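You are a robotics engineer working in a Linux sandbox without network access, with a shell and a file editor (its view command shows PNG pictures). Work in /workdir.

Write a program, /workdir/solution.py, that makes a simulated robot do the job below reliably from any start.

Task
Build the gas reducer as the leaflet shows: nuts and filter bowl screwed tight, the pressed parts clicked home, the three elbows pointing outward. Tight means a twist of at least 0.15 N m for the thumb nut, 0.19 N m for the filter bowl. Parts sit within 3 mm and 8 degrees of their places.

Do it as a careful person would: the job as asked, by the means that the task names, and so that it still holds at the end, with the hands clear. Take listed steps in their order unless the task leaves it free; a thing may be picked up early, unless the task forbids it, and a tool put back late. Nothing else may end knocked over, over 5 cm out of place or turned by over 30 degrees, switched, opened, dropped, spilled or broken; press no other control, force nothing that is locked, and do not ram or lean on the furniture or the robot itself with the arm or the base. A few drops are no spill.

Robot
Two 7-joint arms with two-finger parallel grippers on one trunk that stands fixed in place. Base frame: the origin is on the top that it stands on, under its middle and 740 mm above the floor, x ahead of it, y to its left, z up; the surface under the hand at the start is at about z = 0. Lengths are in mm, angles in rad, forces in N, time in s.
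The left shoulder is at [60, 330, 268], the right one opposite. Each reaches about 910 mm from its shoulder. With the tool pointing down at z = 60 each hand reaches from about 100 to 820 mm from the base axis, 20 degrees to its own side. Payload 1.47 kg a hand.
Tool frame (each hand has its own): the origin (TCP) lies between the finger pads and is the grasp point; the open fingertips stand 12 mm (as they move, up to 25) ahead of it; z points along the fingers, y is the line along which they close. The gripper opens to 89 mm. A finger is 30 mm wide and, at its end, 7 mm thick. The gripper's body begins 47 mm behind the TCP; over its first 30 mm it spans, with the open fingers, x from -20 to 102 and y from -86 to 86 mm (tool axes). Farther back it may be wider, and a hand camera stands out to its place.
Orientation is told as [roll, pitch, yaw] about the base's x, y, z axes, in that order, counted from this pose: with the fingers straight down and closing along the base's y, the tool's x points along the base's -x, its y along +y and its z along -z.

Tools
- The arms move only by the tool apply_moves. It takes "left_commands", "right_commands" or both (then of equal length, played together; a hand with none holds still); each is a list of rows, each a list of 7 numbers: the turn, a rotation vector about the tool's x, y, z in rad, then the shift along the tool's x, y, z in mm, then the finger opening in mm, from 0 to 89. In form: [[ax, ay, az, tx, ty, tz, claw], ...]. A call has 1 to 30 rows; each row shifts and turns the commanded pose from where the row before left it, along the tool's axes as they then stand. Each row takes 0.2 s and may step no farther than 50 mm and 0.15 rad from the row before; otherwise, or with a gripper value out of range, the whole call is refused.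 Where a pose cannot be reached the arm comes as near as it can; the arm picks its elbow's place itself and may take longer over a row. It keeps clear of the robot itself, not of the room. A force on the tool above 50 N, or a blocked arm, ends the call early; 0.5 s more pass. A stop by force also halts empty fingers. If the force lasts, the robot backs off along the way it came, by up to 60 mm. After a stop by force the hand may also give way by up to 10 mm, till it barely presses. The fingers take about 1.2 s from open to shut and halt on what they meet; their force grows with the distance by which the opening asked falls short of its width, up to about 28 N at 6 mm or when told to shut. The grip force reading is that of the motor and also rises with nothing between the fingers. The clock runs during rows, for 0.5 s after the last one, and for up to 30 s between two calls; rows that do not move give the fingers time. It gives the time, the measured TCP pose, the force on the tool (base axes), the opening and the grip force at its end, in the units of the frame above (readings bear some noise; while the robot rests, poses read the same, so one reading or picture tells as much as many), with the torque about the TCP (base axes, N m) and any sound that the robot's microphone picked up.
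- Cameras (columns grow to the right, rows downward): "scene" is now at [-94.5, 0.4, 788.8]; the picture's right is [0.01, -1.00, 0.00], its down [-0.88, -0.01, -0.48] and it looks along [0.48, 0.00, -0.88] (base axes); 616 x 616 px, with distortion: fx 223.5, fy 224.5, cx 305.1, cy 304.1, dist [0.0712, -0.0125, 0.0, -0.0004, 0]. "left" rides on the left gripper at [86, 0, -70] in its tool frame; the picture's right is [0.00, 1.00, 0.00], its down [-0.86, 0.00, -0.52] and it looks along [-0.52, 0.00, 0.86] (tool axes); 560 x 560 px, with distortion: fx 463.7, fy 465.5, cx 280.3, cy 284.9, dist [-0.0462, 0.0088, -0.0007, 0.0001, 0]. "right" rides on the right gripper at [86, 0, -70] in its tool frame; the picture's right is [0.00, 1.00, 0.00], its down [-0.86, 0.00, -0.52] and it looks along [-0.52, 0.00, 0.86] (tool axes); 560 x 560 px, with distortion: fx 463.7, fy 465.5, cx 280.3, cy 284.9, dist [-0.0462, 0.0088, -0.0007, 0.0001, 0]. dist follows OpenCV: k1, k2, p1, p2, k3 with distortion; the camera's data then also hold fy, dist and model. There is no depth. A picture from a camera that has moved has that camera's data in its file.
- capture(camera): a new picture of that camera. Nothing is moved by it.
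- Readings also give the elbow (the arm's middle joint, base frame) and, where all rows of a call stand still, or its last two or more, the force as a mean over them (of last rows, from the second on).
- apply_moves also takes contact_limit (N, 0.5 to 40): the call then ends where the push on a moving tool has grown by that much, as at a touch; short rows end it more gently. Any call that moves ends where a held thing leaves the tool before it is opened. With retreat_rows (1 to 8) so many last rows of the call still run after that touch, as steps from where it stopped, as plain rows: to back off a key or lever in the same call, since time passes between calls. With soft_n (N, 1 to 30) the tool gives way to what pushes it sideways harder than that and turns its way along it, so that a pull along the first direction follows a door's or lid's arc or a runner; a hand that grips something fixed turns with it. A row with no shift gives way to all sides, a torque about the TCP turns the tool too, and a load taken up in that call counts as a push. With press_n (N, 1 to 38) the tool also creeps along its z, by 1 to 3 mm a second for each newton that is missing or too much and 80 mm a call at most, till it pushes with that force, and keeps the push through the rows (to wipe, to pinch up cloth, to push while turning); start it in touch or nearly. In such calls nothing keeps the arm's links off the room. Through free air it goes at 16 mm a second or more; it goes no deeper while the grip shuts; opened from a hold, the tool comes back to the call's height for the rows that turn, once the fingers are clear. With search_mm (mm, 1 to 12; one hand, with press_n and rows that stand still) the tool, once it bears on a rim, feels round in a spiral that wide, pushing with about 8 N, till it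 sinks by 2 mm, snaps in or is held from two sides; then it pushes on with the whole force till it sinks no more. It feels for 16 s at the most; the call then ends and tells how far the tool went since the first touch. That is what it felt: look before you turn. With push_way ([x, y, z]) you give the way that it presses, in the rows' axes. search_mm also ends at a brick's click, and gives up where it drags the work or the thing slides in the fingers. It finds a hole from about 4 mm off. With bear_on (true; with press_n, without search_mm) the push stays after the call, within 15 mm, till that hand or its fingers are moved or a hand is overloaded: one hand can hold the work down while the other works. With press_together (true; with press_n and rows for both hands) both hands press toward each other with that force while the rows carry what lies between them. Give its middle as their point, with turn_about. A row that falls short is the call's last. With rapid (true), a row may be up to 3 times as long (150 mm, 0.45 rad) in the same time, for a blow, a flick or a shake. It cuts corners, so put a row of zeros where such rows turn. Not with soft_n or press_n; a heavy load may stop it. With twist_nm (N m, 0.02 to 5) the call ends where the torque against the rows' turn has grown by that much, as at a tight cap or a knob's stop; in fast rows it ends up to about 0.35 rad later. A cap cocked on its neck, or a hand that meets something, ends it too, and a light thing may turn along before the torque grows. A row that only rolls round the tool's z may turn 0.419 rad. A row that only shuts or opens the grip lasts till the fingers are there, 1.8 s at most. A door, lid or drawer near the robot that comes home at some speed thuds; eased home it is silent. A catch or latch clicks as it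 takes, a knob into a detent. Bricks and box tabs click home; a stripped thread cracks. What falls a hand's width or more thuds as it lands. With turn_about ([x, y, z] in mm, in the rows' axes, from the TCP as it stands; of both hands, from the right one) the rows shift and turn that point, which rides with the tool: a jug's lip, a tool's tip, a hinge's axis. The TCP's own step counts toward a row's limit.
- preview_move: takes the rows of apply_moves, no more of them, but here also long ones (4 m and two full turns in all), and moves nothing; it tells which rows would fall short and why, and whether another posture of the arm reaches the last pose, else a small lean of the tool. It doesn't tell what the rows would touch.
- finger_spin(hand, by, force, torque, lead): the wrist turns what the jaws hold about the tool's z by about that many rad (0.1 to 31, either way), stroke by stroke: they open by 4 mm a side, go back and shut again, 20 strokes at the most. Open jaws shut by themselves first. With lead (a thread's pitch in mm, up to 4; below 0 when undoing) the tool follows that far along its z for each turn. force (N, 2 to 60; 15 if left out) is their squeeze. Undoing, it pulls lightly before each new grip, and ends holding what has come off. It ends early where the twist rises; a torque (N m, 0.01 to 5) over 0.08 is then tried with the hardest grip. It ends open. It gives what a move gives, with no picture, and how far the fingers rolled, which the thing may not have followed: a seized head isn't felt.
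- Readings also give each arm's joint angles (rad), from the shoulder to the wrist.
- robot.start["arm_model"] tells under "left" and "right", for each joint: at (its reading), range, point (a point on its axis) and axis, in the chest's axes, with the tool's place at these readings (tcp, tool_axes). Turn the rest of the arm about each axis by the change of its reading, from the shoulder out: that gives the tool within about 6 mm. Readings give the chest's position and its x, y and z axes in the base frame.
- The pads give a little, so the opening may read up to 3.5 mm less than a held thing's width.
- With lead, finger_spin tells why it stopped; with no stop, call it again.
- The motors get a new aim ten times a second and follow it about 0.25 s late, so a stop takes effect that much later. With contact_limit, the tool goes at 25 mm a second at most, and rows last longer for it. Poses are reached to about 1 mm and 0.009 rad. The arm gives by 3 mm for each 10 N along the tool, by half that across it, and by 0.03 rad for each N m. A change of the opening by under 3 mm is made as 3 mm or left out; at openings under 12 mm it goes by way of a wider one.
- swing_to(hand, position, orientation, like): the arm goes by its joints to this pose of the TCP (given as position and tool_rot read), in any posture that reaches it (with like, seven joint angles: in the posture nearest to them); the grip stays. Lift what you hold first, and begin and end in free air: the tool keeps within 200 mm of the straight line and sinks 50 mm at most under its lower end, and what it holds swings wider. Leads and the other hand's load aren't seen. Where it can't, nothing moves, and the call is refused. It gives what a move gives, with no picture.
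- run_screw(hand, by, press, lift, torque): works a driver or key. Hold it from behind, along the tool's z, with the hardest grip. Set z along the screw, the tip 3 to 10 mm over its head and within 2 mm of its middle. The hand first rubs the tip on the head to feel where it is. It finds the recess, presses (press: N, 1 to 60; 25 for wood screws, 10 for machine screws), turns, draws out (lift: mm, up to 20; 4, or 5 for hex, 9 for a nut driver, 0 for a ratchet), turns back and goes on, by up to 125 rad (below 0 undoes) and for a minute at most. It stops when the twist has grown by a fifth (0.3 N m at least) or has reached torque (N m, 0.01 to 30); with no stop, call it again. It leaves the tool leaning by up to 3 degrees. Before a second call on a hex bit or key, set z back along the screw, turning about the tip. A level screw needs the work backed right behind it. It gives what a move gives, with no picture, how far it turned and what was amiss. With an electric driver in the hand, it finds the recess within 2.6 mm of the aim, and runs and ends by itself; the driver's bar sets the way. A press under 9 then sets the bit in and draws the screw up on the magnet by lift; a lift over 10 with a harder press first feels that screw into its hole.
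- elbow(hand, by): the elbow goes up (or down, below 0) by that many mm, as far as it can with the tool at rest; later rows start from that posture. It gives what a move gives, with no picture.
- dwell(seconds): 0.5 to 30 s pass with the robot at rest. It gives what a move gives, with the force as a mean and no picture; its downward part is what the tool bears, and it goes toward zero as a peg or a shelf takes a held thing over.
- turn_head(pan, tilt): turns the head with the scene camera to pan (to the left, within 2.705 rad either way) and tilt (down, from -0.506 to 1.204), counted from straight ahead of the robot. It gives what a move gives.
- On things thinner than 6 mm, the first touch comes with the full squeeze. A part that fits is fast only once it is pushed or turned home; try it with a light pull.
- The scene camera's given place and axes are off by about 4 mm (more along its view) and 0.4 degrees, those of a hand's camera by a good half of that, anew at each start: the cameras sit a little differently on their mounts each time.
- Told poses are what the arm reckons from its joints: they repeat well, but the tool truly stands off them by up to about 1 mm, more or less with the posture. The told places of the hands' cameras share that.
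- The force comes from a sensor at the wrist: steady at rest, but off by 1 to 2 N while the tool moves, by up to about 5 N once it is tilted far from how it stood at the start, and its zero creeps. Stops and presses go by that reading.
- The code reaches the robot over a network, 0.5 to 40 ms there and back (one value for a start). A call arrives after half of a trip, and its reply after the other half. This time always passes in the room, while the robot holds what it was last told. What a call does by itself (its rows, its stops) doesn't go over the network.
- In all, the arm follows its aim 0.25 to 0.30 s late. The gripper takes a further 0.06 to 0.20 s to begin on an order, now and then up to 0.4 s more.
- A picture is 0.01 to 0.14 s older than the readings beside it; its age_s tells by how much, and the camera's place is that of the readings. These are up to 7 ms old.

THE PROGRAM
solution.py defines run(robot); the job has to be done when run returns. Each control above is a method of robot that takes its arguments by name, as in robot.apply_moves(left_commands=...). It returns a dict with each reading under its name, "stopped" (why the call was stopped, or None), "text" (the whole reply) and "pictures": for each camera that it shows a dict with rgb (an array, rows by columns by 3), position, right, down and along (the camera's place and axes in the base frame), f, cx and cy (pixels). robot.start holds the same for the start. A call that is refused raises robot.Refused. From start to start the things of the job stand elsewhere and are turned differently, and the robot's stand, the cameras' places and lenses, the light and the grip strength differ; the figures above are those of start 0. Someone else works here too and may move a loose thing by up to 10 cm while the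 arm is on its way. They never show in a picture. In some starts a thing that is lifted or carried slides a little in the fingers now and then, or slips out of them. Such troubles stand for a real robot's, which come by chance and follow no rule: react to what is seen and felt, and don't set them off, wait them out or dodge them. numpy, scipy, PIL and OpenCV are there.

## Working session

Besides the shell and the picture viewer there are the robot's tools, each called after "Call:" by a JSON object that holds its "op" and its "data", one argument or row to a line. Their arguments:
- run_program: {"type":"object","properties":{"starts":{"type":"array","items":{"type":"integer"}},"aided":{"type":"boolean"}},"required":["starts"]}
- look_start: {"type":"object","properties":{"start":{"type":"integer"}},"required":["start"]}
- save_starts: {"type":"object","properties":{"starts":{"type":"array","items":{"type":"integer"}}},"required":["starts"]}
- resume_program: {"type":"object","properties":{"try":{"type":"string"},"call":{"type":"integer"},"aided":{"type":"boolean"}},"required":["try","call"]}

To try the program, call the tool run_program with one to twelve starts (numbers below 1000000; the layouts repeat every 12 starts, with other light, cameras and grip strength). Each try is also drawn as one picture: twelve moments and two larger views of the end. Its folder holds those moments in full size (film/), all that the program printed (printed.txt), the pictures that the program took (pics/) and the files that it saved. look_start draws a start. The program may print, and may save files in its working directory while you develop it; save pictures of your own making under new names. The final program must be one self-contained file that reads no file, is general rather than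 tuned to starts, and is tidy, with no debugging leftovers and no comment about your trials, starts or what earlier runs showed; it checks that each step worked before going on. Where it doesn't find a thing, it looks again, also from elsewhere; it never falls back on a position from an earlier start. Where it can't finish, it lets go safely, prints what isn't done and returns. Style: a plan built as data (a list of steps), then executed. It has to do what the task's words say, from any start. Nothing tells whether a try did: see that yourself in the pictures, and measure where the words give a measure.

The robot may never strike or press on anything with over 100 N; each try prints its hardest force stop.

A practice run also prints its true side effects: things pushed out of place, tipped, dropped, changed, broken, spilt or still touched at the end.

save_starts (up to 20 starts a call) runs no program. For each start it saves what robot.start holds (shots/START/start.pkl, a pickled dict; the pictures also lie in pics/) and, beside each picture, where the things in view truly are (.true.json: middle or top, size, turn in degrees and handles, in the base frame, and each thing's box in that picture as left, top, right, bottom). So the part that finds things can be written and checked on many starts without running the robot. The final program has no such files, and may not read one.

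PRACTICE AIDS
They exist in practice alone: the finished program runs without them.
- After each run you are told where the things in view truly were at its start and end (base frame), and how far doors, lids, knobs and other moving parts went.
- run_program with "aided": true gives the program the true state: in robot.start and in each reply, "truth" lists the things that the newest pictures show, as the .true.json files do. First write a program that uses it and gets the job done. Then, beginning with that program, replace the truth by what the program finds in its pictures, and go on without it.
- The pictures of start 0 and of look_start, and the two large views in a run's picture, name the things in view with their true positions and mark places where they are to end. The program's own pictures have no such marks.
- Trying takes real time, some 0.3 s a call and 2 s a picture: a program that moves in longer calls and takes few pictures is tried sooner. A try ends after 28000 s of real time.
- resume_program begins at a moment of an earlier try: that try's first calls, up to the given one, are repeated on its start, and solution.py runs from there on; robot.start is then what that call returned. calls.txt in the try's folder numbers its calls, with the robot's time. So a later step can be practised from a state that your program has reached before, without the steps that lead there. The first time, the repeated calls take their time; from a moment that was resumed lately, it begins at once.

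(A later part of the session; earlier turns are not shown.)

```bash
cd /workdir && cat dev/src/20_view.py dev/src/30_models.py
```

```text
# ---------------------------------------------------------------- pictures

LENS_PLACE = vec(86, 0, -70)
LENS_WAY = unit(vec(-0.52, 0, 0.86))
LENS_TILT = angle_between(LENS_WAY, EZ)
TONES = np.array([(1 / 3, 1 / 3, 1 / 3), (1.5, -1.5, 0), (0.5, 0.5, -1)], np.float32)  # lightness, red, yellow

# Each colour runs from shade to glare through these tints (see View.tints).
COLOURS = {
    "wood": [(-1.1, 0.02, 0.03), (0, 0, 0), (0.25, -0.02, -0.03)],
    "brass": [(-1.9, 0.25, 0.6), (-1, 0.22, 0.85), (-0.6, 0.07, 0.48), (0.2, 0.05, 0.44), (0.45, -0.13, 0.2),
              (0.55, -0.16, -0.2)],
    "yellow": [(-0.5, 0.1, 1.2), (0, 0.06, 1.1), (0.1, 0.05, 0.8), (0.3, 0, 0.5)],
    "green": [(-1.2, -0.45, 0.1), (-0.4, -0.66, 0.12), (0, -0.4, -0.08)],
    "red": [(-1.3, 0.6, -0.15), (-0.7, 0.8, -0.12), (-0.6, 0.6, -0.18), (-0.2, 0.4, -0.2)],
    "orange": [(-1.3, 0.5, 0.5), (-0.8, 0.33, 0.2), (0.1, 0.3, 0.18), (0.4, 0.08, 0.06), (0.5, -0.14, -0.14)],
    "blue": [(-1.7, -0.35, -0.5), (-0.7, -0.52, -0.65), (-0.6, -0.36, -0.48), (-0.1, -0.3, -0.42)],
    "grey": [(-0.9, -0.14, -0.23), (0.55, -0.17, -0.26)],
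    "black": [(-2.1, -0.1, -0.17), (-0.7, -0.15, -0.27)],
    "slate": [(-1.4, -0.16, -0.26), (-0.3, -0.19, -0.3)],
    "white": [(-0.2, -0.13, -0.19), (0.5, -0.14, -0.22)],
}
TINT_SPREAD, TINT_LEAST, TINT_MOST = vec(0.36, 0.06, 0.09), vec(-2.6, -1, -0.9), vec(1, 1.2, 1.7)


def tint_cells(tints):
    cells = (np.clip(tints, TINT_LEAST, TINT_MOST) - TINT_LEAST) * (3 / TINT_SPREAD)
    return tuple(np.moveaxis(cells.round().astype(np.int16), -1, 0))


@lru_cache(maxsize=None)
def likeness_table(colour):
    line = np.array(COLOURS[colour], float)
    elsewhere = np.ones(np.add(tint_cells(TINT_MOST), 1), bool)
    elsewhere[tint_cells(spread(line[:-1], line[1:], 0.01)[0])] = False
    return np.exp(-(ndimage.distance_transform_edt(elsewhere) / 5) ** 3).astype(np.float32)


def viewpoint(target, distance, yaw, tilt=LENS_TILT):
    """The tool pose from which the hand's camera has the target in the middle of its picture."""
    R = attitude(yaw, tilt)
    return Pose(target - R @ (LENS_PLACE + LENS_WAY * distance), R)


@dataclass
class Mount:
    """How a camera truly sits, in the frame in which it is told to sit, and how it shows the table's wood."""
    error: Pose = field(default_factory=Pose)
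    wood: tuple = (5.0, 0.16, 0.28)


class View:
    def __init__(self, picture, mount, tool=None, opening=None):
        self.rgb = np.ascontiguousarray(picture["rgb"], np.uint8)
        u, _, v = np.linalg.svd(np.array([picture[name] for name in ("right", "down", "along")], float).T)
        self.told = Pose(picture["position"], u @ v)
        self.focal = vec(picture["f"], picture.get("fy", picture["f"]))
        self.centre = vec(picture["cx"], picture["cy"])
        self.dist = np.array(picture.get("dist", np.zeros(5)), float)
        self.size = vec(*self.rgb.shape[1::-1])
        self.mount, self.tool, self.opening = mount, tool, opening

    @property
    def pose(self):
        return self.told @ self.mount.error

    def within(self, frame):
        """The same picture, with its camera placed in another frame."""
        view = copy.copy(self)
        view.told, view.tool = frame.inv @ self.told, frame.inv @ self.tool
        return view

    def pixels(self, local):
        depth = np.maximum(local[..., 2], 1.0)
        x, y = np.clip(local[..., 0] / depth, -1.6, 1.6), np.clip(local[..., 1] / depth, -1.6, 1.6)
        k1, k2, p1, p2, k3 = self.dist
        r = x * x + y * y
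        gain = 1 + r * (k1 + r * (k2 + r * k3))
        bent = (x * gain + 2 * p1 * x * y + p2 * (r + 2 * x * x), y * gain + p1 * (r + 2 * y * y) + 2 * p2 * x * y)
        return np.stack(bent, -1) * self.focal + self.centre

    def project(self, points):
        return self.pixels(self.pose.inv(points))

    def rays(self, pixels):
        ideal = (np.asarray(pixels, float).reshape(-1, 1, 2) - self.centre) / self.focal
        flat = cv2.undistortPoints(ideal, np.eye(3), self.dist)[:, 0]
        return unit(np.c_[flat, np.ones(len(flat))]) @ self.pose.R.T

    def on_level(self, pixels, height=0.0):
        rays, eye = self.rays(pixels), self.pose.p
        return eye + rays * ((height - eye[2]) / np.minimum(rays[:, 2:], -1e-3))

    @cached_property
    def soft(self):
        return cv2.GaussianBlur(self.rgb.astype(np.float32), (0, 0), 0.6)

    @cached_property
    def tints(self):
        """Lightness, red over green and green over blue: logarithms, counted from those of the table's wood."""
        red, green, blue = np.log(cv2.GaussianBlur(self.soft, (0, 0), 0.6) + 8).transpose(2, 0, 1)
        tints = np.dstack([green, red - green, green - blue])
        wooden = (np.abs(tints - (5.0, 0.16, 0.28)) < (0.7, 0.1, 0.1)).all(2)
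        if wooden.mean() > 0.08:
            self.mount.wood = np.median(tints[wooden], axis=0)
        return tint_cells(tints - self.mount.wood)

    def likeness(self, colour):
        return likeness_table(colour)[self.tints]

    def covered(self, pieces, margin):
        """A mask of the pixels within the margin of any of the (piece, pose) pairs."""
        mask = np.zeros(self.rgb.shape[:2], np.uint8)
        for piece, pose in pieces:
            local = (self.pose.inv @ pose)(piece.dots)
            local = local[(np.abs(local[:, :2]) < 1.6 * local[:, 2:]).all(1)]
            if len(local) > 2:
                cv2.fillConvexPoly(mask, cv2.convexHull(self.pixels(local).round().astype(np.int32)), 1)
        return cv2.dilate(mask, np.ones((2 * margin + 1,) * 2)) > 0

    @property
    def fingers(self):
        return [(finger_shape(round(self.opening * 2) / 2, 0.9), self.tool)] if self.tool else []

    def sample(self, image, pixels):
        if not pixels.size:
            return np.zeros(pixels.shape[:-1] + image.shape[2:])
        flat = pixels.reshape(-1, pixels.shape[-2], 2).astype(np.float32)
        values = cv2.remap(image, flat, None, cv2.INTER_LINEAR, borderMode=cv2.BORDER_REPLICATE)
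        return values.reshape(pixels.shape[:-1] + image.shape[2:])

    def sees(self, points, things=()):
        """Which points are in the picture and hidden neither by the fingers nor by the (shape, pose) pairs."""
        pixels = self.project(points)
        seen = ((pixels > 3) & (pixels < self.size - 4)).all(1) & (self.pose.inv(points)[:, 2] > 20)
        for shape, pose in [*things, *self.fingers]:
            back = pose.inv
            seen[seen] = ~shape.hides(back(self.pose.p), back(points[seen]))
        return seen

    def contour(self, shape, pose, others=()):
        """The indices of the shape's edge points that show as an outline or a crease."""
        sight = unit(pose.inv(self.pose.p) - shape.points)
        left, right = (sight * shape.left).sum(1) > 0, (sight * shape.right).sum(1) > 0
        picks = np.flatnonzero((left != right) | (shape.sharp & left))
        return picks[self.sees(pose(shape.points[picks]), [(shape, pose), *others])]

    def edge_profiles(self, points, ways, reach):
        """The strength of the picture's edges across each projected edge point, in steps of half a pixel."""
        pixels = self.project(points)
        along = self.project(points + ways * 0.1) - pixels
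        scale = np.linalg.norm(along, axis=1) * 10
        along = unit(along)
        across = along[:, ::-1] * (-1, 1)
        offsets = np.arange(-round(reach * 2) - 2, round(reach * 2) + 3) / 2
        lines = pixels[:, None] + across[:, None] * offsets[:, None]
        rgb = sum(self.sample(self.soft, lines + along[:, None] * s) for s in (-1.3, 0, 1.3)) / 3
        level = ndimage.uniform_filter1d(rgb, 15, axis=1, mode="nearest")[:, 1:-1] + 18
        change = ((rgb[:, 2:] - rgb[:, :-2]) / level) @ TONES.T
        return pixels, across, scale, offsets[1:-1], np.linalg.norm(change, axis=2)

    def match(self, shape, pose, picks, reach):
        """Pairs the picked edge points with the likeliest edge of the picture within reach."""
        points = shape.points[picks]
        pixels, across, scale, offsets, strength = self.edge_profiles(pose(points), shape.ways[picks] @ pose.R.T, reach)
        before, here, after = strength[:, :-2], strength[:, 1:-1], strength[:, 2:]
        liking = np.sqrt(here) * ((here >= before) & (here > after)) * np.exp(-(offsets[1:-1] / reach) ** 2)
        rows, best = np.arange(len(points)), liking.argmax(1)
        a, b, c = before[rows, best], here[rows, best], after[rows, best]
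        shift = offsets[1:-1][best] + np.clip(0.25 * (a - c) / np.minimum(a - 2 * b + c, -1e-9), -0.25, 0.25)
        trust = np.clip((b - 0.015) / 0.06, 0, 1) * (liking[rows, best] > 0)
        return Matches(self, points, pixels + across * shift[:, None], across, trust, shape.lengths[picks] * scale)


@dataclass
class Matches:
    view: View
    points: np.ndarray
    pixels: np.ndarray
    across: np.ndarray
    trust: np.ndarray
    lengths: np.ndarray

    def misses(self, pose, error):
        local = ((self.view.pose @ error).inv @ pose)(self.points)
        return ((self.view.pixels(local) - self.pixels) * self.across).sum(1)


@dataclass
class Fit:
    pose: Pose
    score: float
    shown: float


def best_fit(fits):
    return max(fits, key=lambda found: found.score)


def fit(shape, pose, views, freedom, reaches=(8, 5, 3, 2), others=(), axes=None, mount=None):
    """Lays the shape's edges on those of the pictures.

    freedom is how far the pose is expected to be off: three shifts and three turns along the given axes.
    With mount, that camera's place on the hand is corrected as well. The score is the share of edges found.
    """
    axes = np.eye(3) if axes is None else axes
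    sigma = np.r_[freedom, (3, 3, 3, 0.005, 0.005, 0.005) if mount else np.zeros(6)]
    free = np.flatnonzero(sigma)
    total = np.zeros(len(free))

    def moved(step):
        d = np.zeros(12)
        d[free] = step * sigma[free]
        there = pose.turned(axes @ d[3:6], pose(shape.middle)).shifted(axes @ d[:3])
        return there, Pose(d[6:9], turn(d[9:]))

    def misses(step):
        return np.concatenate([m.misses(*moved(step)) for m in matches])

    for reach in reaches:
        picks = [view.contour(shape, pose, others) for view in views]
        if sum(map(len, picks)) < 6:
            return Fit(pose, 0.0, 0.0)
        for _ in range(2):
            matches = [view.match(shape, pose, pick, reach) for view, pick in zip(views, picks)]
            trust, lengths = (np.concatenate([getattr(m, name) for m in matches]) for name in ("trust", "lengths"))
            step = np.zeros(len(free))
            left = miss = misses(step)
            if not len(free):
                break
            J = np.stack([misses(row * 1e-3) - miss for row in np.eye(len(free))], 1) / 1e-3
            for _ in range(4):
                weight = 0.1 * trust * lengths / (1 + (left / (0.3 * reach)) ** 2) ** 2
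                step = -np.linalg.solve((J.T * weight) @ J + np.eye(len(free)), (J.T * weight) @ miss + total)
                left = miss + J @ step
            total += step
            pose, error = moved(step)
            if mount:
                mount.error = mount.error @ error
    return Fit(pose, float((trust * lengths * np.exp(-(left / 1.4) ** 2)).sum() / lengths.sum()), float(lengths.sum()))


# ---------------------------------------------------------------- what stands on the table

# The body's frame: origin on the table under the middle of its rim, x toward the leaflet, y toward the filter.
STUDS = [(38.8, 38.8), (-38.8, -38.8), (-38.8, 38.8), (38.8, -38.8)]
INLET_PORT, SENSOR_PORT, GAS_PORT = (71.75, 18.8), (71.75, -17.0), (-71.7, 0.0)
WATER_PORTS = [(21.9, -79.6), (-21.9, -79.6)]
VALVE_SEAT, FORKS, FILTER_POST = (0.0, 16.9), (0.0, -12.0), (0.0, 87.4)
PLATE_TOP, PORT_TOP, RIM_TOP = 6.4, 40.8, 58.5

BODY = Shape(
    brick("blue", -91.5, 91.5, -111.4, 121.3, 0, PLATE_TOP),
    *(rod("grey", 8, PLATE_TOP, 12, x, y, drawn=False) for x in (-79, 79) for y in (-99, 109)),
    rod("grey", 44, PLATE_TOP, 29.5, drawn=False),
    lathe("grey", [(0, 30), (47.65, 30), (47.65, RIM_TOP), (38.2, RIM_TOP), (36.7, 57), (36.7, 53.75),
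                   (30.7, 53.75), (30.7, 30.1), (0, 30.1)]),
    *(rod("grey", 10.35, PLATE_TOP, RIM_TOP, *stud) for stud in STUDS),
    *(rod("grey", 2.9, RIM_TOP, 72, *stud, bevel=1) for stud in STUDS),
    *(brick("grey", 7.05 * side, 12.9 * side, -19.9, -4.1, 30.1, 45.8, drawn=False) for side in (-1, 1)),
    *(brick("grey", 7.05 * side, 12.9 * side, y, y + 3.4, 45.8, 52.6) for side in (-1, 1) for y in (-19.9, -7.5)),
    lathe("brass", [(11.85, 30.1), (11.85, 35.7), (7.7, 35.7), (6.45, 34.2), (6.45, 30.1)], *VALVE_SEAT),
    *(lathe("grey", [(11.15, 29), (11.15, PORT_TOP), (7.15, PORT_TOP), (5.85, 39.2), (5.85, 29)], *port)
      for port in (INLET_PORT, SENSOR_PORT, GAS_PORT, *WATER_PORTS)),
    *(brick("grey", *sides, PLATE_TOP, 29, drawn=False) for sides in
      ((-34.35, 34.35, -91.5, -35), (-83.2, -35, -12.7, 12.7), (35, 84.7, -30.9, 30.9), (-18.4, 18.4, 35, 87.4))),
    brick("brass", -8, 8, 107, 119, 10, 26, drawn=False),
    rod("grey", 20.95, PLATE_TOP, 32, *FILTER_POST),
    rod("brass", 14.6, 32, 37.8, *FILTER_POST, bevel=1),
    rod("grey", 3.75, 37.8, 75.5, *FILTER_POST, bevel=1.3),
    spacing=3)

BLOCK_TOP = 14.0
BLOCK_HOLES = [(25.8, 0), (-25.8, 0), (25.8, 57.3), (-25.8, 57.3), (-25.8, -57.3)]
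BLOCK = Shape(brick("slate", -51.6, 51.6, -90, 90, 0, BLOCK_TOP),
              *(lathe("slate", [(8, BLOCK_TOP), (5.85, BLOCK_TOP), (5.85, 5)], *hole) for hole in BLOCK_HOLES),
              spacing=3)

LEAFLET = Shape(wedge("white", 0, 150, 210, 0, 262), spacing=7)

ARM_FOOT = Shape(rod("white", 66, 0, 15), rod("white", 52, 15, 200), rod("white", 95, 200, 330),
                 brick("white", -95, 0, -25, 25, 0, 60), spacing=6)
# The robot keeps its hands out of these two: the room round each arm's foot, and round the other arm's shoulder.
FOOT_ZONE = Shape(*ARM_FOOT.pieces[::3], rod("white", 68, 100, 330),
                  lathe("white", [(52, 0), (64, 17), (71.5, 35), (73.5, 52), (73.5, 86), (70, 108), (62, 125)], 13, 0),
                  spacing=3)
SHOULDER_ZONE = Shape(lathe("white", [(68, 170), (112, 215), (112, 320), (68, 365)]), spacing=6)
ARM_LINK = Shape(lathe("white", [(80 * np.sin(a), -80 * np.cos(a)) for a in yaws(12)[:7]], sides=12), spacing=15)
HEAD_POLE = Shape(rod("grey", 51, 0, 60), rod("slate", 34, 60, 85), brick("slate", -35, 74, -27, 27, 85, 120),
                  rod("slate", 26, 0, 420).at(Pose((5, 0, 110), turn(EY * -0.35))), spacing=5)

ALONG_X, ALONG_Y = turn(EY * np.pi / 2), turn(EX * np.pi / 2)


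def stem(colour):
    return lathe(colour, [(0, 0), (4.3, 0), (5.4, 1.1), (5.4, 9)])


def elbow(colour, barb):
    return Shape(stem(colour), rod(colour, 9.1, 9, 32.9, bevel=2.2),
                 rod(colour, barb, 6, 30.2, bevel=0.8).at(Pose((0, 0, 22.8), ALONG_X)))


@dataclass
class Pinch:
    """Where the pads may close on a part: round its middle, along way (or any way across a round part)."""
    middle: tuple
    width: float
    depth: float  # how far the pads may reach past the middle
    way: tuple = None
    aside: float = 0.0  # how far from the pads' centre line the part is to sit
    squeeze: float = 8.0  # by how much the opening asked falls short of the width


@dataclass(eq=False)
class Kind:
    """A sort of part. Its frame is that of the assembly: z up, origin in the middle of the underside."""
    name: str
    shape: Shape
    pinches: list
    folds: int = 0  # how often it looks the same in one turn about z; 0 for a round part
    lies: bool = False  # whether it is likelier to lie than to stand
    reversible: bool = False  # whether either end may be up

    @cached_property
    def rests(self):
        """The turns in which it can lie on a table, one for each steady side."""
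        planes = ConvexHull(self.shape.corners).equations
        centre = self.shape.weight_centre
        heights = -planes @ np.r_[centre, 1]
        feet = centre + planes[:, :3] * heights[:, None]
        steady = (np.c_[feet, np.ones(len(feet))] @ planes.T).max(1) < 0.01
        downs = []
        for down in planes[steady, :3][np.argsort(heights[steady])]:
            if self.folds != 1:
                down = turn(EZ * (wrap(heading(down), 2 * np.pi / (self.folds or 1e6)) - heading(down))) @ down
            if all(angle_between(down, other) > 0.5 for other in downs) and not (self.reversible and down[2] > 0.5):
                downs.append(down)
        return [swing(down, -EZ) if down[2] < 0.9999 else DOWN for down in downs]

    def usual(self, rest):
        return abs(rest[2, 2]) < 0.3 and abs(rest[2, 0]) < (0.5 if self.folds else 2) if self.lies else rest[2, 2] > 0.99


BUNG = Kind("inlet bung", Shape(stem("yellow"), rod("yellow", 8.75, 9, 24, bevel=1)),
            [Pinch((0, 0, 21), 17.5, 6.5, squeeze=17.5), Pinch((0, 0, 12), 24, 6, (0, 0, 1))], lies=True)
SENSOR = Kind("temperature sensor",
              Shape(stem("brass"), rod("brass", 8.6, 9, 15), rod("green", 7.8, 15, 34.8, bevel=1.2)),
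              [Pinch((0, 0, 27), 15.6, 6.5), Pinch((0, 0, 17.4), 34.8, 6, (0, 0, 1))], lies=True)
PIN = Kind("valve pin", Shape(rod("black", 5.3, 0, 1.7), rod("brass", 5.85, 1.7, 14.3, bevel=0.8)),
           [Pinch((0, 0, 11), 11.7, 3.8), Pinch((0, 0, 11), 11.7, 3.8, aside=4.6)])
LEVER = Kind("valve lever", Shape(brick("orange", -7.9, 36, -5.1, 5.1, 0, 7.5),
                                  rod("grey", 2.2, -13.8, 13.8).at(Pose((0, 0, 2.6), ALONG_Y))),
             [Pinch((24, 0, 4.5), 10.2, 3.3, (0, 1, 0)), Pinch((14.05, 0, 4.5), 43.9, 3.3, (1, 0, 0))], folds=1)
DIAPHRAGM = Kind("diaphragm", Shape(lathe("red", [(0, 0), (35.75, 0), (35.75, 2.2), (21.6, 2.2)]),
                                    rod("grey", 21.6, 2.2, 4), rod("grey", 8.35, 4, 22, bevel=1.5)),
                 [Pinch((0, 0, 15), 16.7, 7)])
SPRING = Kind("main spring", Shape(coil("blue", 9.3, 12.1, 29.7)), [Pinch((0, 0, 21), 24.3, 9)], reversible=True)
SPRING_SEAT = Kind("spring seat", Shape(rod("brass", 7.8, 0, 5), rod("brass", 12.4, 5, 14, bevel=1.1)),
                   [Pinch((0, 0, 10), 24.9, 4.5)])
COVER = Kind("cover", Shape(lathe("grey", [(0, 0), (46.8, 0), (46.8, 6.3), (31.7, 6.3), (18.6, 17), (18.6, 43),
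                                           (17.6, 44), (0, 44)]), rod("brass", 6.8, 44, 53, bevel=1),
                            *(tube("grey", 3.45, 10.2, 0, 6.3, *stud) for stud in STUDS),
                            *(wedge("grey", -45, -18, 1.3, 6.3, 22).at(flat_pose(0, 0, 0, yaw)) for yaw in yaws(4))),
             [Pinch((0, 0, 33), 37.4, 12, way) for way in ((1, 1, 0), (1, -1, 0))], folds=4)
NUT = Kind("thumb nut", Shape(lathe("brass", [(3.1, 6), (3.1, 0), (6.2, 0), (6.2, 2.9), (9.3, 2.9), (10.05, 3.7),
                                              (10.05, 12.4), (9.3, 13.2), (3.1, 13.2), (3.1, 6)])),
           [Pinch((0, 0, 9), 20.1, 4.8)])
CAP = Kind("adjuster cap", Shape(lathe("red", [(0, 9), (7.2, 9), (7.2, 0), (10.3, 0), (10.3, 11.9), (9, 13.2),
                                               (0, 13.2)])), [Pinch((0, 0, 8), 20.7, 5.5)])
ELEMENT = Kind("filter element", Shape(tube("grey", 4.6, 11.8, 0, 1.5), lathe("brass", [(11.5, 1.5), (11.5, 24.5)]),
                                       tube("grey", 4.6, 11.8, 24.5, 26)), [Pinch((0, 0, 18), 23.8, 8)], reversible=True)
MAGNET = Kind("ring magnet", Shape(tube("black", 4.6, 10.4, 0, 10)), [Pinch((0, 0, 6), 20.7, 4.3)], reversible=True)
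BOWL = Kind("filter bowl", Shape(lathe("brass", [(0, 46), (15.2, 46), (15.2, 0), (18.75, 0), (18.75, 48.1),
                                                 (16.85, 50), (0, 50)])),
            [Pinch((0, 0, 37), 37.5, 12), Pinch((0, 0, 25), 50, 6, (0, 0, 1))], lies=True)
ELBOW_PINCHES = [Pinch((0, 0, 24), 18.2, 10, (0, 1, 0)), Pinch((10.55, 0, 23.5), 39.3, 7, (1, 0, 0)),
                 Pinch((0, 0, 16.45), 32.9, 6, (0, 0, 1))]
GAS_ELBOW = Kind("gas elbow", elbow("brass", 5.35), ELBOW_PINCHES, folds=1, lies=True)
WATER_ELBOW = Kind("water elbow", elbow("black", 6.65), ELBOW_PINCHES, folds=1, lies=True)
KINDS = (BUNG, SENSOR, PIN, LEVER, DIAPHRAGM, SPRING, SPRING_SEAT, COVER, NUT, CAP, ELEMENT, MAGNET, BOWL,
         GAS_ELBOW, WATER_ELBOW)
```

```bash
cd /workdir && cat dev/src/35_scan.py dev/harness.py dev/tools.py dev/sub.py dev/build.sh dev/sec.sh
```

```text
# ---------------------------------------------------------------- finding things in a picture

@dataclass(eq=False)
class Part:
    kind: Kind
    pose: Pose
    odds: dict = field(default_factory=dict)  # how well each kind matches what was seen, 1 for the best
    whole: bool = True
    view: View = None

    @property
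    def thing(self):
        return self.kind.shape, self.pose

    @property
    def middle(self):
        return self.pose(self.kind.shape.middle)

    def overlaps(self, other):
        return norm((self.middle - other.middle)[:2]) < 0.6 * (self.kind.shape.radius + other.kind.shape.radius)


def pieces_of(things):
    return [(piece, pose) for shape, pose in things for piece in shape.pieces]


def table_outline(view):
    """The corners of the wooden top."""
    grid = np.stack(np.meshgrid(np.arange(-300, 1100, 5), np.arange(-1200, 1200, 5), 0.0), -1)[:, :, 0]
    wood = ndimage.binary_opening(view.sample(view.likeness("wood"), view.project(grid)) > 0.6, iterations=3)
    labels, count = ndimage.label(wood)
    if not count:
        return None
    largest = labels == np.bincount(labels[wood]).argmax()
    return cv2.boxPoints(cv2.minAreaRect(grid[largest][:, :2].astype(np.float32)))


def floor_under(point, fixtures):
    """The height of what a loose part at this point lies on."""
    for shape, pose in fixtures:
        ground = shape.pieces[0].corners.reshape(-1, 3)
        x, y, _ = pose.inv(point)
        if shape in (BODY, BLOCK) and (ground.min(0)[:2] < (x, y)).all() and ((x, y) < ground.max(0)[:2]).all():
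            return float(ground[:, 2].max())
    return 0.0


def refit(kind, pose, views, reaches, others=(), rocking=0.0):
    """Fits a part that rests on something; with rocking it may also stand higher, lower or aslant."""
    spins = kind.folds or abs(pose.axis[2]) < 0.98
    freedom = (5, 5, rocking * 20, rocking, rocking, 0.2 if spins else 0)
    return fit(kind.shape, pose, views, freedom, reaches, others)


def shows_hollow(view, pose):
    """Whether what is taken for the bowl's closed end is so much darker than its wall that it must be the open one."""
    points, normals, _, _ = BOWL.shape.patches
    facing = (unit(pose.inv(view.pose.p) - points) * normals).sum(1) > 0.3
    radii, reds = np.linalg.norm(points[:, :2], axis=1), view.sample(view.soft, view.project(pose(points)))[:, 0]
    end, wall = reds[facing & (radii < 13) & (normals[:, 2] > 0.9)], reds[facing & (radii > 18)]
    return len(end) > 0 and len(wall) > 0 and np.percentile(end, 25) < 0.42 * np.median(wall)


class Scan:
    """A picture set against what is known to be in it; screens hide the table, fixtures may have parts on them."""

    def __init__(self, view, outline, screens, fixtures=()):
        self.view, self.fixtures = view, list(fixtures)
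        self.open = self.on_table(outline) & ~view.covered(pieces_of([*screens, *view.fingers]), 6 if view.tool else 2)
        self.open[[0, -1]] = self.open[:, [0, -1]] = False
        self.backdrop = view.likeness("wood")
        pieces = pieces_of(fixtures)
        for colour in {piece.colour for piece, _ in pieces}:
            there = view.covered([(piece, pose) for piece, pose in pieces if piece.colour == colour], 3)
            alike = ("grey", "black", "white", colour)
            self.backdrop = np.maximum(self.backdrop, there * np.minimum(sum(map(view.likeness, alike)), 1))
        self.gain = lru_cache(maxsize=None)(self.gain)

    def on_table(self, outline):
        columns, rows = (np.arange(1.5, size, 4) for size in self.view.size)
        points = self.view.on_level(np.stack(np.meshgrid(columns, rows), -1))[:, :2] - outline.mean(0)
        sides = np.diff(outline[:3], axis=0)
        inside = (np.abs(points @ unit(sides).T) < np.linalg.norm(sides, axis=1) / 2 - 12).all(1)
        return np.kron(inside.reshape(len(rows), -1), np.ones((4, 4), bool))

    def shows(self, points, margin=4):
        """Which points are in plain sight, with so many pixels to spare."""
        room = cv2.distanceTransform(self.open.astype(np.uint8), cv2.DIST_L2, 3)
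        return (self.view.sample(room, self.view.project(points)) > margin) & self.view.sees(points, self.fixtures)

    def gain(self, colour):
        """How much better this colour accounts for each pixel than what is known."""
        return (0.8 * self.view.likeness(colour) + 0.2 - self.backdrop) * self.open

    def placings(self, shape, turns, near, reach, floor=0.0):
        """For each turn of the shape: the area that it accounts for at best within reach, and its pose there."""
        view = self.view
        points, normals, colours, _ = shape.patches
        centre, eye = view.project(near[None])[0], view.pose.p
        cell = shape.spacing * 1.3
        step = cell * view.focal[0] / view.pose.inv(vec(*near[:2], shape.half[2]))[2]
        half, slide = int(shape.radius * 1.5 / cell) + 1, int(reach / cell) + 1
        offsets = np.arange(-half - slide, half + slide + 1) * step
        grid = np.stack(np.meshgrid(offsets, offsets), -1) + centre
        gains = [sum(view.sample(self.gain(colour), grid + np.multiply(shift, step)) / 4
                     for shift in itertools.product((-0.25, 0.25), repeat=2)) for colour in shape.palette]
        for R in turns:
            height = shape.resting(R, near, floor)(shape.middle)[2]
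            pose = shape.resting(R, eye + (near - eye) * (height - eye[2]) / (near[2] - eye[2]), floor)
            facing = ((pose.inv(eye) - points) * normals).sum(1) > 0
            local = (view.pose.inv @ pose)(points[facing])
            order = np.argsort(-local[:, 2])
            i, j = np.clip(((view.pixels(local[order]) - centre) / step).round().astype(int) + half, 0, 2 * half).T
            stamp = np.full((2 * half + 1,) * 2, -1)
            stamp[j, i] = colours[facing][order]
            areas = sum(cv2.matchTemplate(gain, np.float32(stamp == k), cv2.TM_CCORR) for k, gain in enumerate(gains))
            _, area, _, place = cv2.minMaxLoc(areas)
            middle = view.on_level(centre + np.subtract(place, slide) * step, height)[0]
            yield area * cell ** 2, shape.resting(R, middle, floor)

    def worth(self, shape, pose):
        """The area that the shape accounts for in this pose, and the area that it shows."""
        points, normals, colours, areas = shape.patches
        areas = areas * (unit(pose.inv(self.view.pose.p) - points) * normals).sum(1)
        shown = areas > 0
        shown[shown] = self.view.sees(pose(points[shown]), [(shape, pose), *self.fixtures])
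        pixels = self.view.project(pose(points[shown]))
        gains = sum(self.view.sample(self.gain(name), pixels) * (colours[shown] == k)
                    for k, name in enumerate(shape.palette))
        return float(gains @ areas[shown]), float(areas[shown].sum())

    def locate(self, shape, places):
        """The fit of a large thing that stands roughly square to the robot and near one of the places."""
        turns = [turn(EZ * yaw) for yaw in np.linspace(-0.6, 0.6, 13)]
        hits = [max(self.placings(shape, turns[::3], place, 110), key=first) for place in places]
        fits = []
        for _, pose in sorted(hits, key=first)[-6:]:
            area, pose = max(self.placings(shape, turns, pose(shape.middle), 40), key=first)
            found = fit(shape, pose, [self.view], (15, 15, 0, 0, 0, 0.1), (5, 3, 2))
            fits.append((area * found.score ** 2, found))
        return max(fits, key=first)[1]

    def identify(self, blob, kinds):
        """The part that best accounts for a patch of pixels, if any does."""
        view = self.view
        pixels = np.argwhere(blob)[:, ::-1]
        near = view.on_level(pixels.mean(0), 10)[0]
        floor = floor_under(near, self.fixtures)
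        scale = view.focal[0] / view.pose.inv(near)[2]
        area, reach = len(pixels) / scale ** 2, np.ptp(pixels, axis=0).max() / scale / 2 + 6
        hits = []
        for kind in kinds:
            alike = np.max([self.gain(colour)[blob] for colour in kind.shape.palette], 0).mean()
            if alike < 0.33 or kind.shape.radius ** 2 > 6 * area:
                continue
            for rest in kind.rests:
                headings = yaws(24)
                if abs(rest[2, 2]) > 0.99:
                    headings = headings / kind.folds if kind.folds else [0]
                turns = [turn(EZ * yaw) @ rest for yaw in headings]
                usual = kind.usual(rest)
                found = sorted(self.placings(kind.shape, turns, near, reach, floor), key=first, reverse=True)
                other_way = [hit for hit in found if norm(rotvec(hit[1].R.T @ found[0][1].R)) > 2.5]
                hits += [(worth * (1 if usual else 0.88), kind, pose, usual) for worth, pose in found[:1] + other_way[:1]]
        hits.sort(key=first, reverse=True)
        fits = []
        for rough, kind, pose, usual in hits[:8]:
            if rough > max(0.72 * hits[0][0], 25):
                found = refit(kind, pose, [view], (2 + 2 * scale, 2 + scale, 2), self.fixtures)
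                worth, shown = self.worth(kind.shape, found.pose)
                if worth > 0.3 * shown and found.score > 0.25:
                    fits.append((worth * (0.3 + found.score) * (1 if usual else 0.88), kind, found.pose))
        if not fits:
            return None
        best, kind, pose = max(fits, key=first)
        if kind is BOWL and shows_hollow(view, pose):
            pose = refit(kind, pose @ Pose(2 * kind.shape.middle, DOWN), [view], (2 + scale, 2), self.fixtures).pose
        odds = {other: worth / best for worth, other, _ in sorted(fits, key=first)}
        return Part(kind, pose, odds, bool(self.open[ndimage.binary_dilation(blob, iterations=4)].all()))

    def parts(self, kinds):
        colours = {colour for kind in kinds for colour in kind.shape.palette}
        strange = cv2.GaussianBlur(np.max([self.gain(colour) for colour in colours], 0), (0, 0), 1.2)
        left, found = strange > 0.3, []
        least = 25 * (self.view.focal[0] / self.view.pose.p[2]) ** 2
        for _ in range(30):
            labels, count = ndimage.label(left)
            sizes = np.bincount(labels[left], minlength=1)
            if sizes.max() < least:
                break
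            blob = labels == sizes.argmax()
            part = self.identify(blob, kinds)
            taken = self.view.covered(pieces_of([part.thing]), 3) if part else blob
            if part and (taken & blob).any():
                found.append(part)
                for colour in colours:
                    self.gain(colour)[taken] = 0
            left &= ~(taken if (taken & blob).any() else blob)
        return found




# ================= development harness (not part of the final program)
import pickle as _pk, time as _tm, sys as _sys
np.set_printoptions(precision=2, suppress=True, linewidth=170)
class _Tap:
    def __init__(s, robot):
        s._r = robot; s.start = robot.start; s.Refused = robot.Refused; s.n = 0; s.shots = []; s.f = open('log.txt', 'w'); s.truth = {}; s.t0=_tm.time(); s.wait=0
    def __getattr__(s, name):
        fn = getattr(s._r, name)
        def call(**kw):
            short = {k: (v if not k.endswith('commands') else (len(v), np.round(np.sum(v, 0)[:6], 2).tolist(), v[-1][6])) for k, v in kw.items()}
            t=_tm.time()
            try: r = fn(**kw)
            except s.Refused as e:
                s.f.write(f'REFUSED {name} {short} {e}\n'); raise
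            finally: s.wait+=_tm.time()-t
            s.n += 1
            h = kw.get('hand') or next((k[:-9] for k in kw if k.endswith('_commands')), None)
            extra = [l for l in r['text'].split('\n') if not l.startswith(('left_', 'right_', 'time', 'chest', 'head', 'left joints', 'right joints'))]
            st = ''
            if h and h + '_position' in r:
                st = ' '.join(str(r[h + '_' + k]).replace(' ', '') for k in ('position', 'tool_rot', 'wrist_force', 'moment', 'grip_width', 'grip_force')) + ' q' + str(np.round(r[h + '_joint angles'], 1).tolist()).replace(' ', '')
            if name == 'capture': st = f'#{len(s.shots)}'; extra = []; s.shots.append(dict(n=s.n, cam=kw['camera'], truth=r.get('truth')))
            s.f.write(f"{s.n} t{r.get('time')} {name} {str(short).replace(' ','').replace('_commands','')} -> {st} {' | '.join(extra)}\n"); s.f.flush()
            return r
        return call
_TAP = None
_look = Arm.look
def _look2(self):
    v = _look(self); v.index = len(_TAP.shots) - 1; v.truth = _TAP.shots[-1]['truth']
    _TAP.shots[-1].update(tool=(self.pose.p, self.pose.R), opening=self.width, q=self.q, mount=(self.mount.error.p, self.mount.error.R), by=_sys._getframe(1).f_code.co_name)
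    return v
Arm.look = _look2
_prepare = Job.prepare
def _prepare2(self):
    _prepare(self); P = lambda p: (p.p, p.R)
    _pk.dump(dict(start={k: v for k, v in self.robot.start.items() if k != 'pictures'}, outline=self.outline, fixtures={n: P(self.fixtures[s]) for n, s in (('BODY', BODY), ('BLOCK', BLOCK), ('LEAFLET', LEAFLET)) if s in self.fixtures},
                  loose=[(p.kind.name, P(p.pose), p.whole) for p in self.loose]), open('state.pkl', 'wb'))
Job.prepare = _prepare2
_print = print
def print(*a, quiet=False, sep=" "):
    if _TAP: _TAP.f.write('## ' + ' '.join(map(str, a)) + '\n'); _TAP.f.flush()
    if not quiet: _print(*a, sep=sep)
def dbg(*a): print(*a, quiet=True)
_inner = run
def run(robot):
    global _TAP
    _TAP = _Tap(robot)
    try: _inner(_TAP)
    finally:
        _pk.dump(_TAP.shots, open('shots.pkl', 'wb')); print(f'real {_tm.time()-_TAP.t0:.0f}s, in calls {_TAP.wait:.0f}s, pictures {len(_TAP.shots)}')
import glob,pickle,sys,os,json,time
for _f in sorted(glob.glob('/workdir/dev/src/*.py')): exec(compile(open(_f).read(),_f,'exec'))
np.set_printoptions(precision=2,suppress=True,linewidth=170)
def load(f): return pickle.load(open(f,'rb'))
def campose(d):
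    U,_,V=np.linalg.svd(np.array([d['right'],d['down'],d['along']]).T); return Pose(d['position'],U@V)
def Kof(d): return np.array([[d['f'],0,d['cx']],[0,d['fy'],d['cy']],[0,0,1]])
def proj(d,P,corr=None):
    C=campose(d) if corr is None else campose(d)@corr
    X=C.inv(np.reshape(P,(-1,3)));x,y=X[:,0]/X[:,2],X[:,1]/X[:,2];k1,k2,p1,p2,k3=d['dist'];r=x*x+y*y;g=1+r*(k1+r*(k2+r*k3))
    return np.c_[d['f']*(x*g+2*p1*x*y+p2*(r+2*x*x))+d['cx'],d['fy']*(y*g+p1*(r+2*y*y)+2*p2*x*y)+d['cy']]
def ortho(d,o,ex,ey,xr,yr,s=6,step=10,corr=None,gamma=1,label=''):
    xs=np.arange(xr[0],xr[1],1/s);ys=np.arange(yr[1],yr[0],-1/s);X,Y=np.meshgrid(xs,ys)
    uv=proj(d,o+X[...,None]*ex+Y[...,None]*ey,corr).reshape(*X.shape,2).astype(np.float32)
    im=cv2.remap(np.ascontiguousarray(d['rgb'][...,::-1]),uv[...,0],uv[...,1],cv2.INTER_CUBIC)
    im=(255*(im/255.)**gamma).astype(np.uint8);ov=im.copy()
    for x in np.arange(np.ceil(xr[0]/step)*step,xr[1],step): c=int(round((x-xr[0])*s));cv2.line(ov,(c,0),(c,9999),(255,255,0),1)
    for y in np.arange(np.ceil(yr[0]/step)*step,yr[1],step): c=int(round((yr[1]-y)*s));cv2.line(ov,(0,c),(9999,c),(255,255,0),1)
    im=cv2.addWeighted(im,.7,ov,.3,0)
    for x in np.arange(np.ceil(xr[0]/step)*step,xr[1],step): cv2.putText(im,'%g'%x,(int((x-xr[0])*s)+1,im.shape[0]-3),0,.38,(0,0,255),1)
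    for y in np.arange(np.ceil(yr[0]/step)*step,yr[1],step): cv2.putText(im,'%g'%y,(1,int((yr[1]-y)*s)-1),0,.38,(0,0,255),1)
    cv2.putText(im,label,(40,14),0,.5,(0,255,255),1)
    return im
def mont(ims,c=3,o='/tmp/a.png',s=1):
    h=max(i.shape[0] for i in ims);w=max(i.shape[1] for i in ims);c=min(c,len(ims));r=-(-len(ims)//c)
    W=np.zeros((h*r,w*c,3),np.uint8)
    for k,i in enumerate(ims): W[k//c*h:k//c*h+i.shape[0],k%c*w:k%c*w+i.shape[1]]=i
    if s!=1: W=cv2.resize(W,None,fx=s,fy=s,interpolation=cv2.INTER_AREA)
    cv2.imwrite(o,W)
def toolpose(st,h): return Pose(st[h+'_position'],Rotation.from_euler('xyz',st[h+'_tool_rot']).as_matrix()@DOWN)
def rundir(n,start=None):
    return sorted(glob.glob(f'/workdir/runs/{int(n):03d}_start{"*" if start is None else start}'))[0]
class Run:
    def __init__(s,n,start=None):
        s.dir=rundir(n,start); s.shots=load(s.dir+'/shots.pkl')
        s.files=sorted((f for f in glob.glob(s.dir+'/pics/*.png') if not os.path.basename(f).startswith('000_')),key=lambda f:int(os.path.basename(f).split('_')[0]))
        assert len(s.files)==len(s.shots),(len(s.files),len(s.shots))
        s.mounts={h:Mount() for h in('left','right','scene')}
        for sh in s.shots:
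            if 'mount' in sh: s.mounts[sh['cam']].error=Pose(*sh['mount']);s.mounts[sh['cam']].zoom=sh.get('zoom',1)
    def pic(s,i):
        d=json.load(open(s.files[i][:-3]+'json'));d['rgb']=cv2.imread(s.files[i])[...,::-1];return d
    def view(s,i):
        sh=s.shots[i];v=View(s.pic(i),s.mounts[sh['cam']],Pose(*sh['tool']) if 'tool' in sh else None,sh.get('opening'));v.index=i;v.truth=sh['truth'];return v
    def show(s,idx,c=4,sc=.7,o='/tmp/a.png',crop=None,z=1):
        ims=[]
        for i in idx:
            im=cv2.imread(s.files[i])
            if s.shots[i]['cam']!='scene': im=im[::-1,::-1]
            if crop: im=im[crop[1]:crop[3],crop[0]:crop[2]]
            im=cv2.resize(np.ascontiguousarray(im),None,fx=sc,fy=sc,interpolation=cv2.INTER_AREA if sc<1 else cv2.INTER_CUBIC)
            cv2.putText(im,f"{i} {s.shots[i].get('by','')}",(3,14),0,.5,(0,255,255),1);ims.append(im)
        mont(ims,c,o)
def overlay(v,things,z=2,centre=None,half=None,others=(),label='',raw=False):
    im=v.rgb[...,::-1]
    o=np.zeros(2)
    if centre is not None:
        c=v.project(np.array([centre]))[0];o=np.round(c-half);im=cv2.warpAffine(im,np.array([[1,0,-o[0]],[0,1,-o[1]]]),(2*half,2*half))
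    im=cv2.resize(np.ascontiguousarray(im),None,fx=z,fy=z,interpolation=cv2.INTER_CUBIC)
    im=(255*(im/255.)**.8).astype(np.uint8)
    for k,(sh,po) in enumerate([] if raw else things):
        i=v.contour(sh,po,[t for j,t in enumerate(things) if j!=k]+list(others))
        for u in ((v.project(po(sh.points[i]))-o+.5)*z-.5).round().astype(int):
            if 0<=u[0]<im.shape[1] and 0<=u[1]<im.shape[0]: im[u[1]:u[1]+1+(z>1),u[0]:u[0]+1+(z>1)]=[(0,255,0),(255,0,255),(255,255,0)][k%3]
    if v.tool: im=np.ascontiguousarray(im[::-1,::-1])
    cv2.putText(im,label,(3,14),0,.45,(0,0,0),3);cv2.putText(im,label,(3,14),0,.45,(0,255,255),1)
    return im
def vortho(r,i,*a,**k):
    m=r.mounts[r.shots[i]['cam']];d=r.pic(i);return ortho(d,*a,corr=m.error,**k)
def fitparams(make,par,groups,free,reaches=(4,3,2,2),prior=.02):
    """groups: list of (views,pose,others). Fits the named shape parameters."""
    global spread
    par=dict(par);sp=spread
    for reach in reaches:
        log=[]
        def rec(a,b,s):
            p,o,l=sp(a,b,s);log.append((o,((p-a[o])*(b-a)[o]).sum(1)/((b-a)[o]**2).sum(1),l));return p,o,l
        spread=rec;sh=make(**par)
        D=[]
        for k in free:
            it=iter(log)
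            def rep(a,b,s):
                o,t,l=next(it);return a[o]+(b-a)[o]*t[:,None],o,l
            spread=rep;D.append((make(**{**par,k:par[k]+.01}).points-sh.points)/.01)
        spread=sp;Js=[];rs=[];ws=[]
        for views,pose,others in groups:
            for v in views:
                i=v.contour(sh,pose,others);m=v.match(sh,pose,i,reach);r=m.misses(pose,Pose());P=m.points;J=[]
                for d in D: m.points=P+d[i]*.01;J.append((m.misses(pose,Pose())-r)/.01)
                Js.append(np.array(J).T);rs.append(r);ws.append(m.trust*m.lengths)
        J=np.vstack(Js);r=np.concatenate(rs);w0=np.concatenate(ws);left=r
        for _ in range(4):
            w=w0/(1+(left/(.35*reach))**2)**2;st=-np.linalg.solve((J.T*w)@J+np.eye(len(free))*prior*100,(J.T*w)@r);left=r+J@st
        for k,s in zip(free,st): par[k]=round(par[k]+float(s),2)
    return par
def cal0(r):
    B,M=load('/workdir/dev/cal0z.pkl')
    for h in M: r.mounts[h].error=Pose(*M[h][:2])
    return r
KN={k.name:k for k in list(globals().values()) if isinstance(k,Kind)};KN['reducer cover']=COVER
def truths(r):
    T=[]
    for sh in r.shots:
        for t in sh['truth'] or []:
            if not any(t['name']==u['name'] and norm(np.subtract(t['centre'],u['centre']))<5 for u in T): T.append(t)
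    return T
class FakeRobot:
    class Refused(Exception): pass
    def __init__(s,start): s.start=start
def jobof(n,start):
    S=load(rundir(n,start)+'/state.pkl');j=Job(FakeRobot(S['start']));j.outline=S['outline']
    j.fixtures={globals()[k]:Pose(*v) for k,v in S['fixtures'].items()}
    j.loose=[Part(KN[k],Pose(*p),{KN[k]:1.},w) for k,p,w in S['loose']];return j
def sub(f,a,b):
    import glob
    f=glob.glob('/workdir/dev/src/'+f+'*')[0]
    s=open(f).read(); assert s.count(a)==1,(f,a,s.count(a)); open(f,'w').write(s.replace(a,b))
#!/bin/bash
# build.sh [experiment.py]: development build with the logging harness
cd /workdir; cat dev/src/*.py $1 dev/harness.py > solution.py; python3 -m py_compile solution.py
#!/bin/bash
# sec.sh run start name
awk -v k="$3" '/^## =====/{on=index($0,k)>0} on' /workdir/runs/$(printf %03d $1)_start$2/log.txt
```

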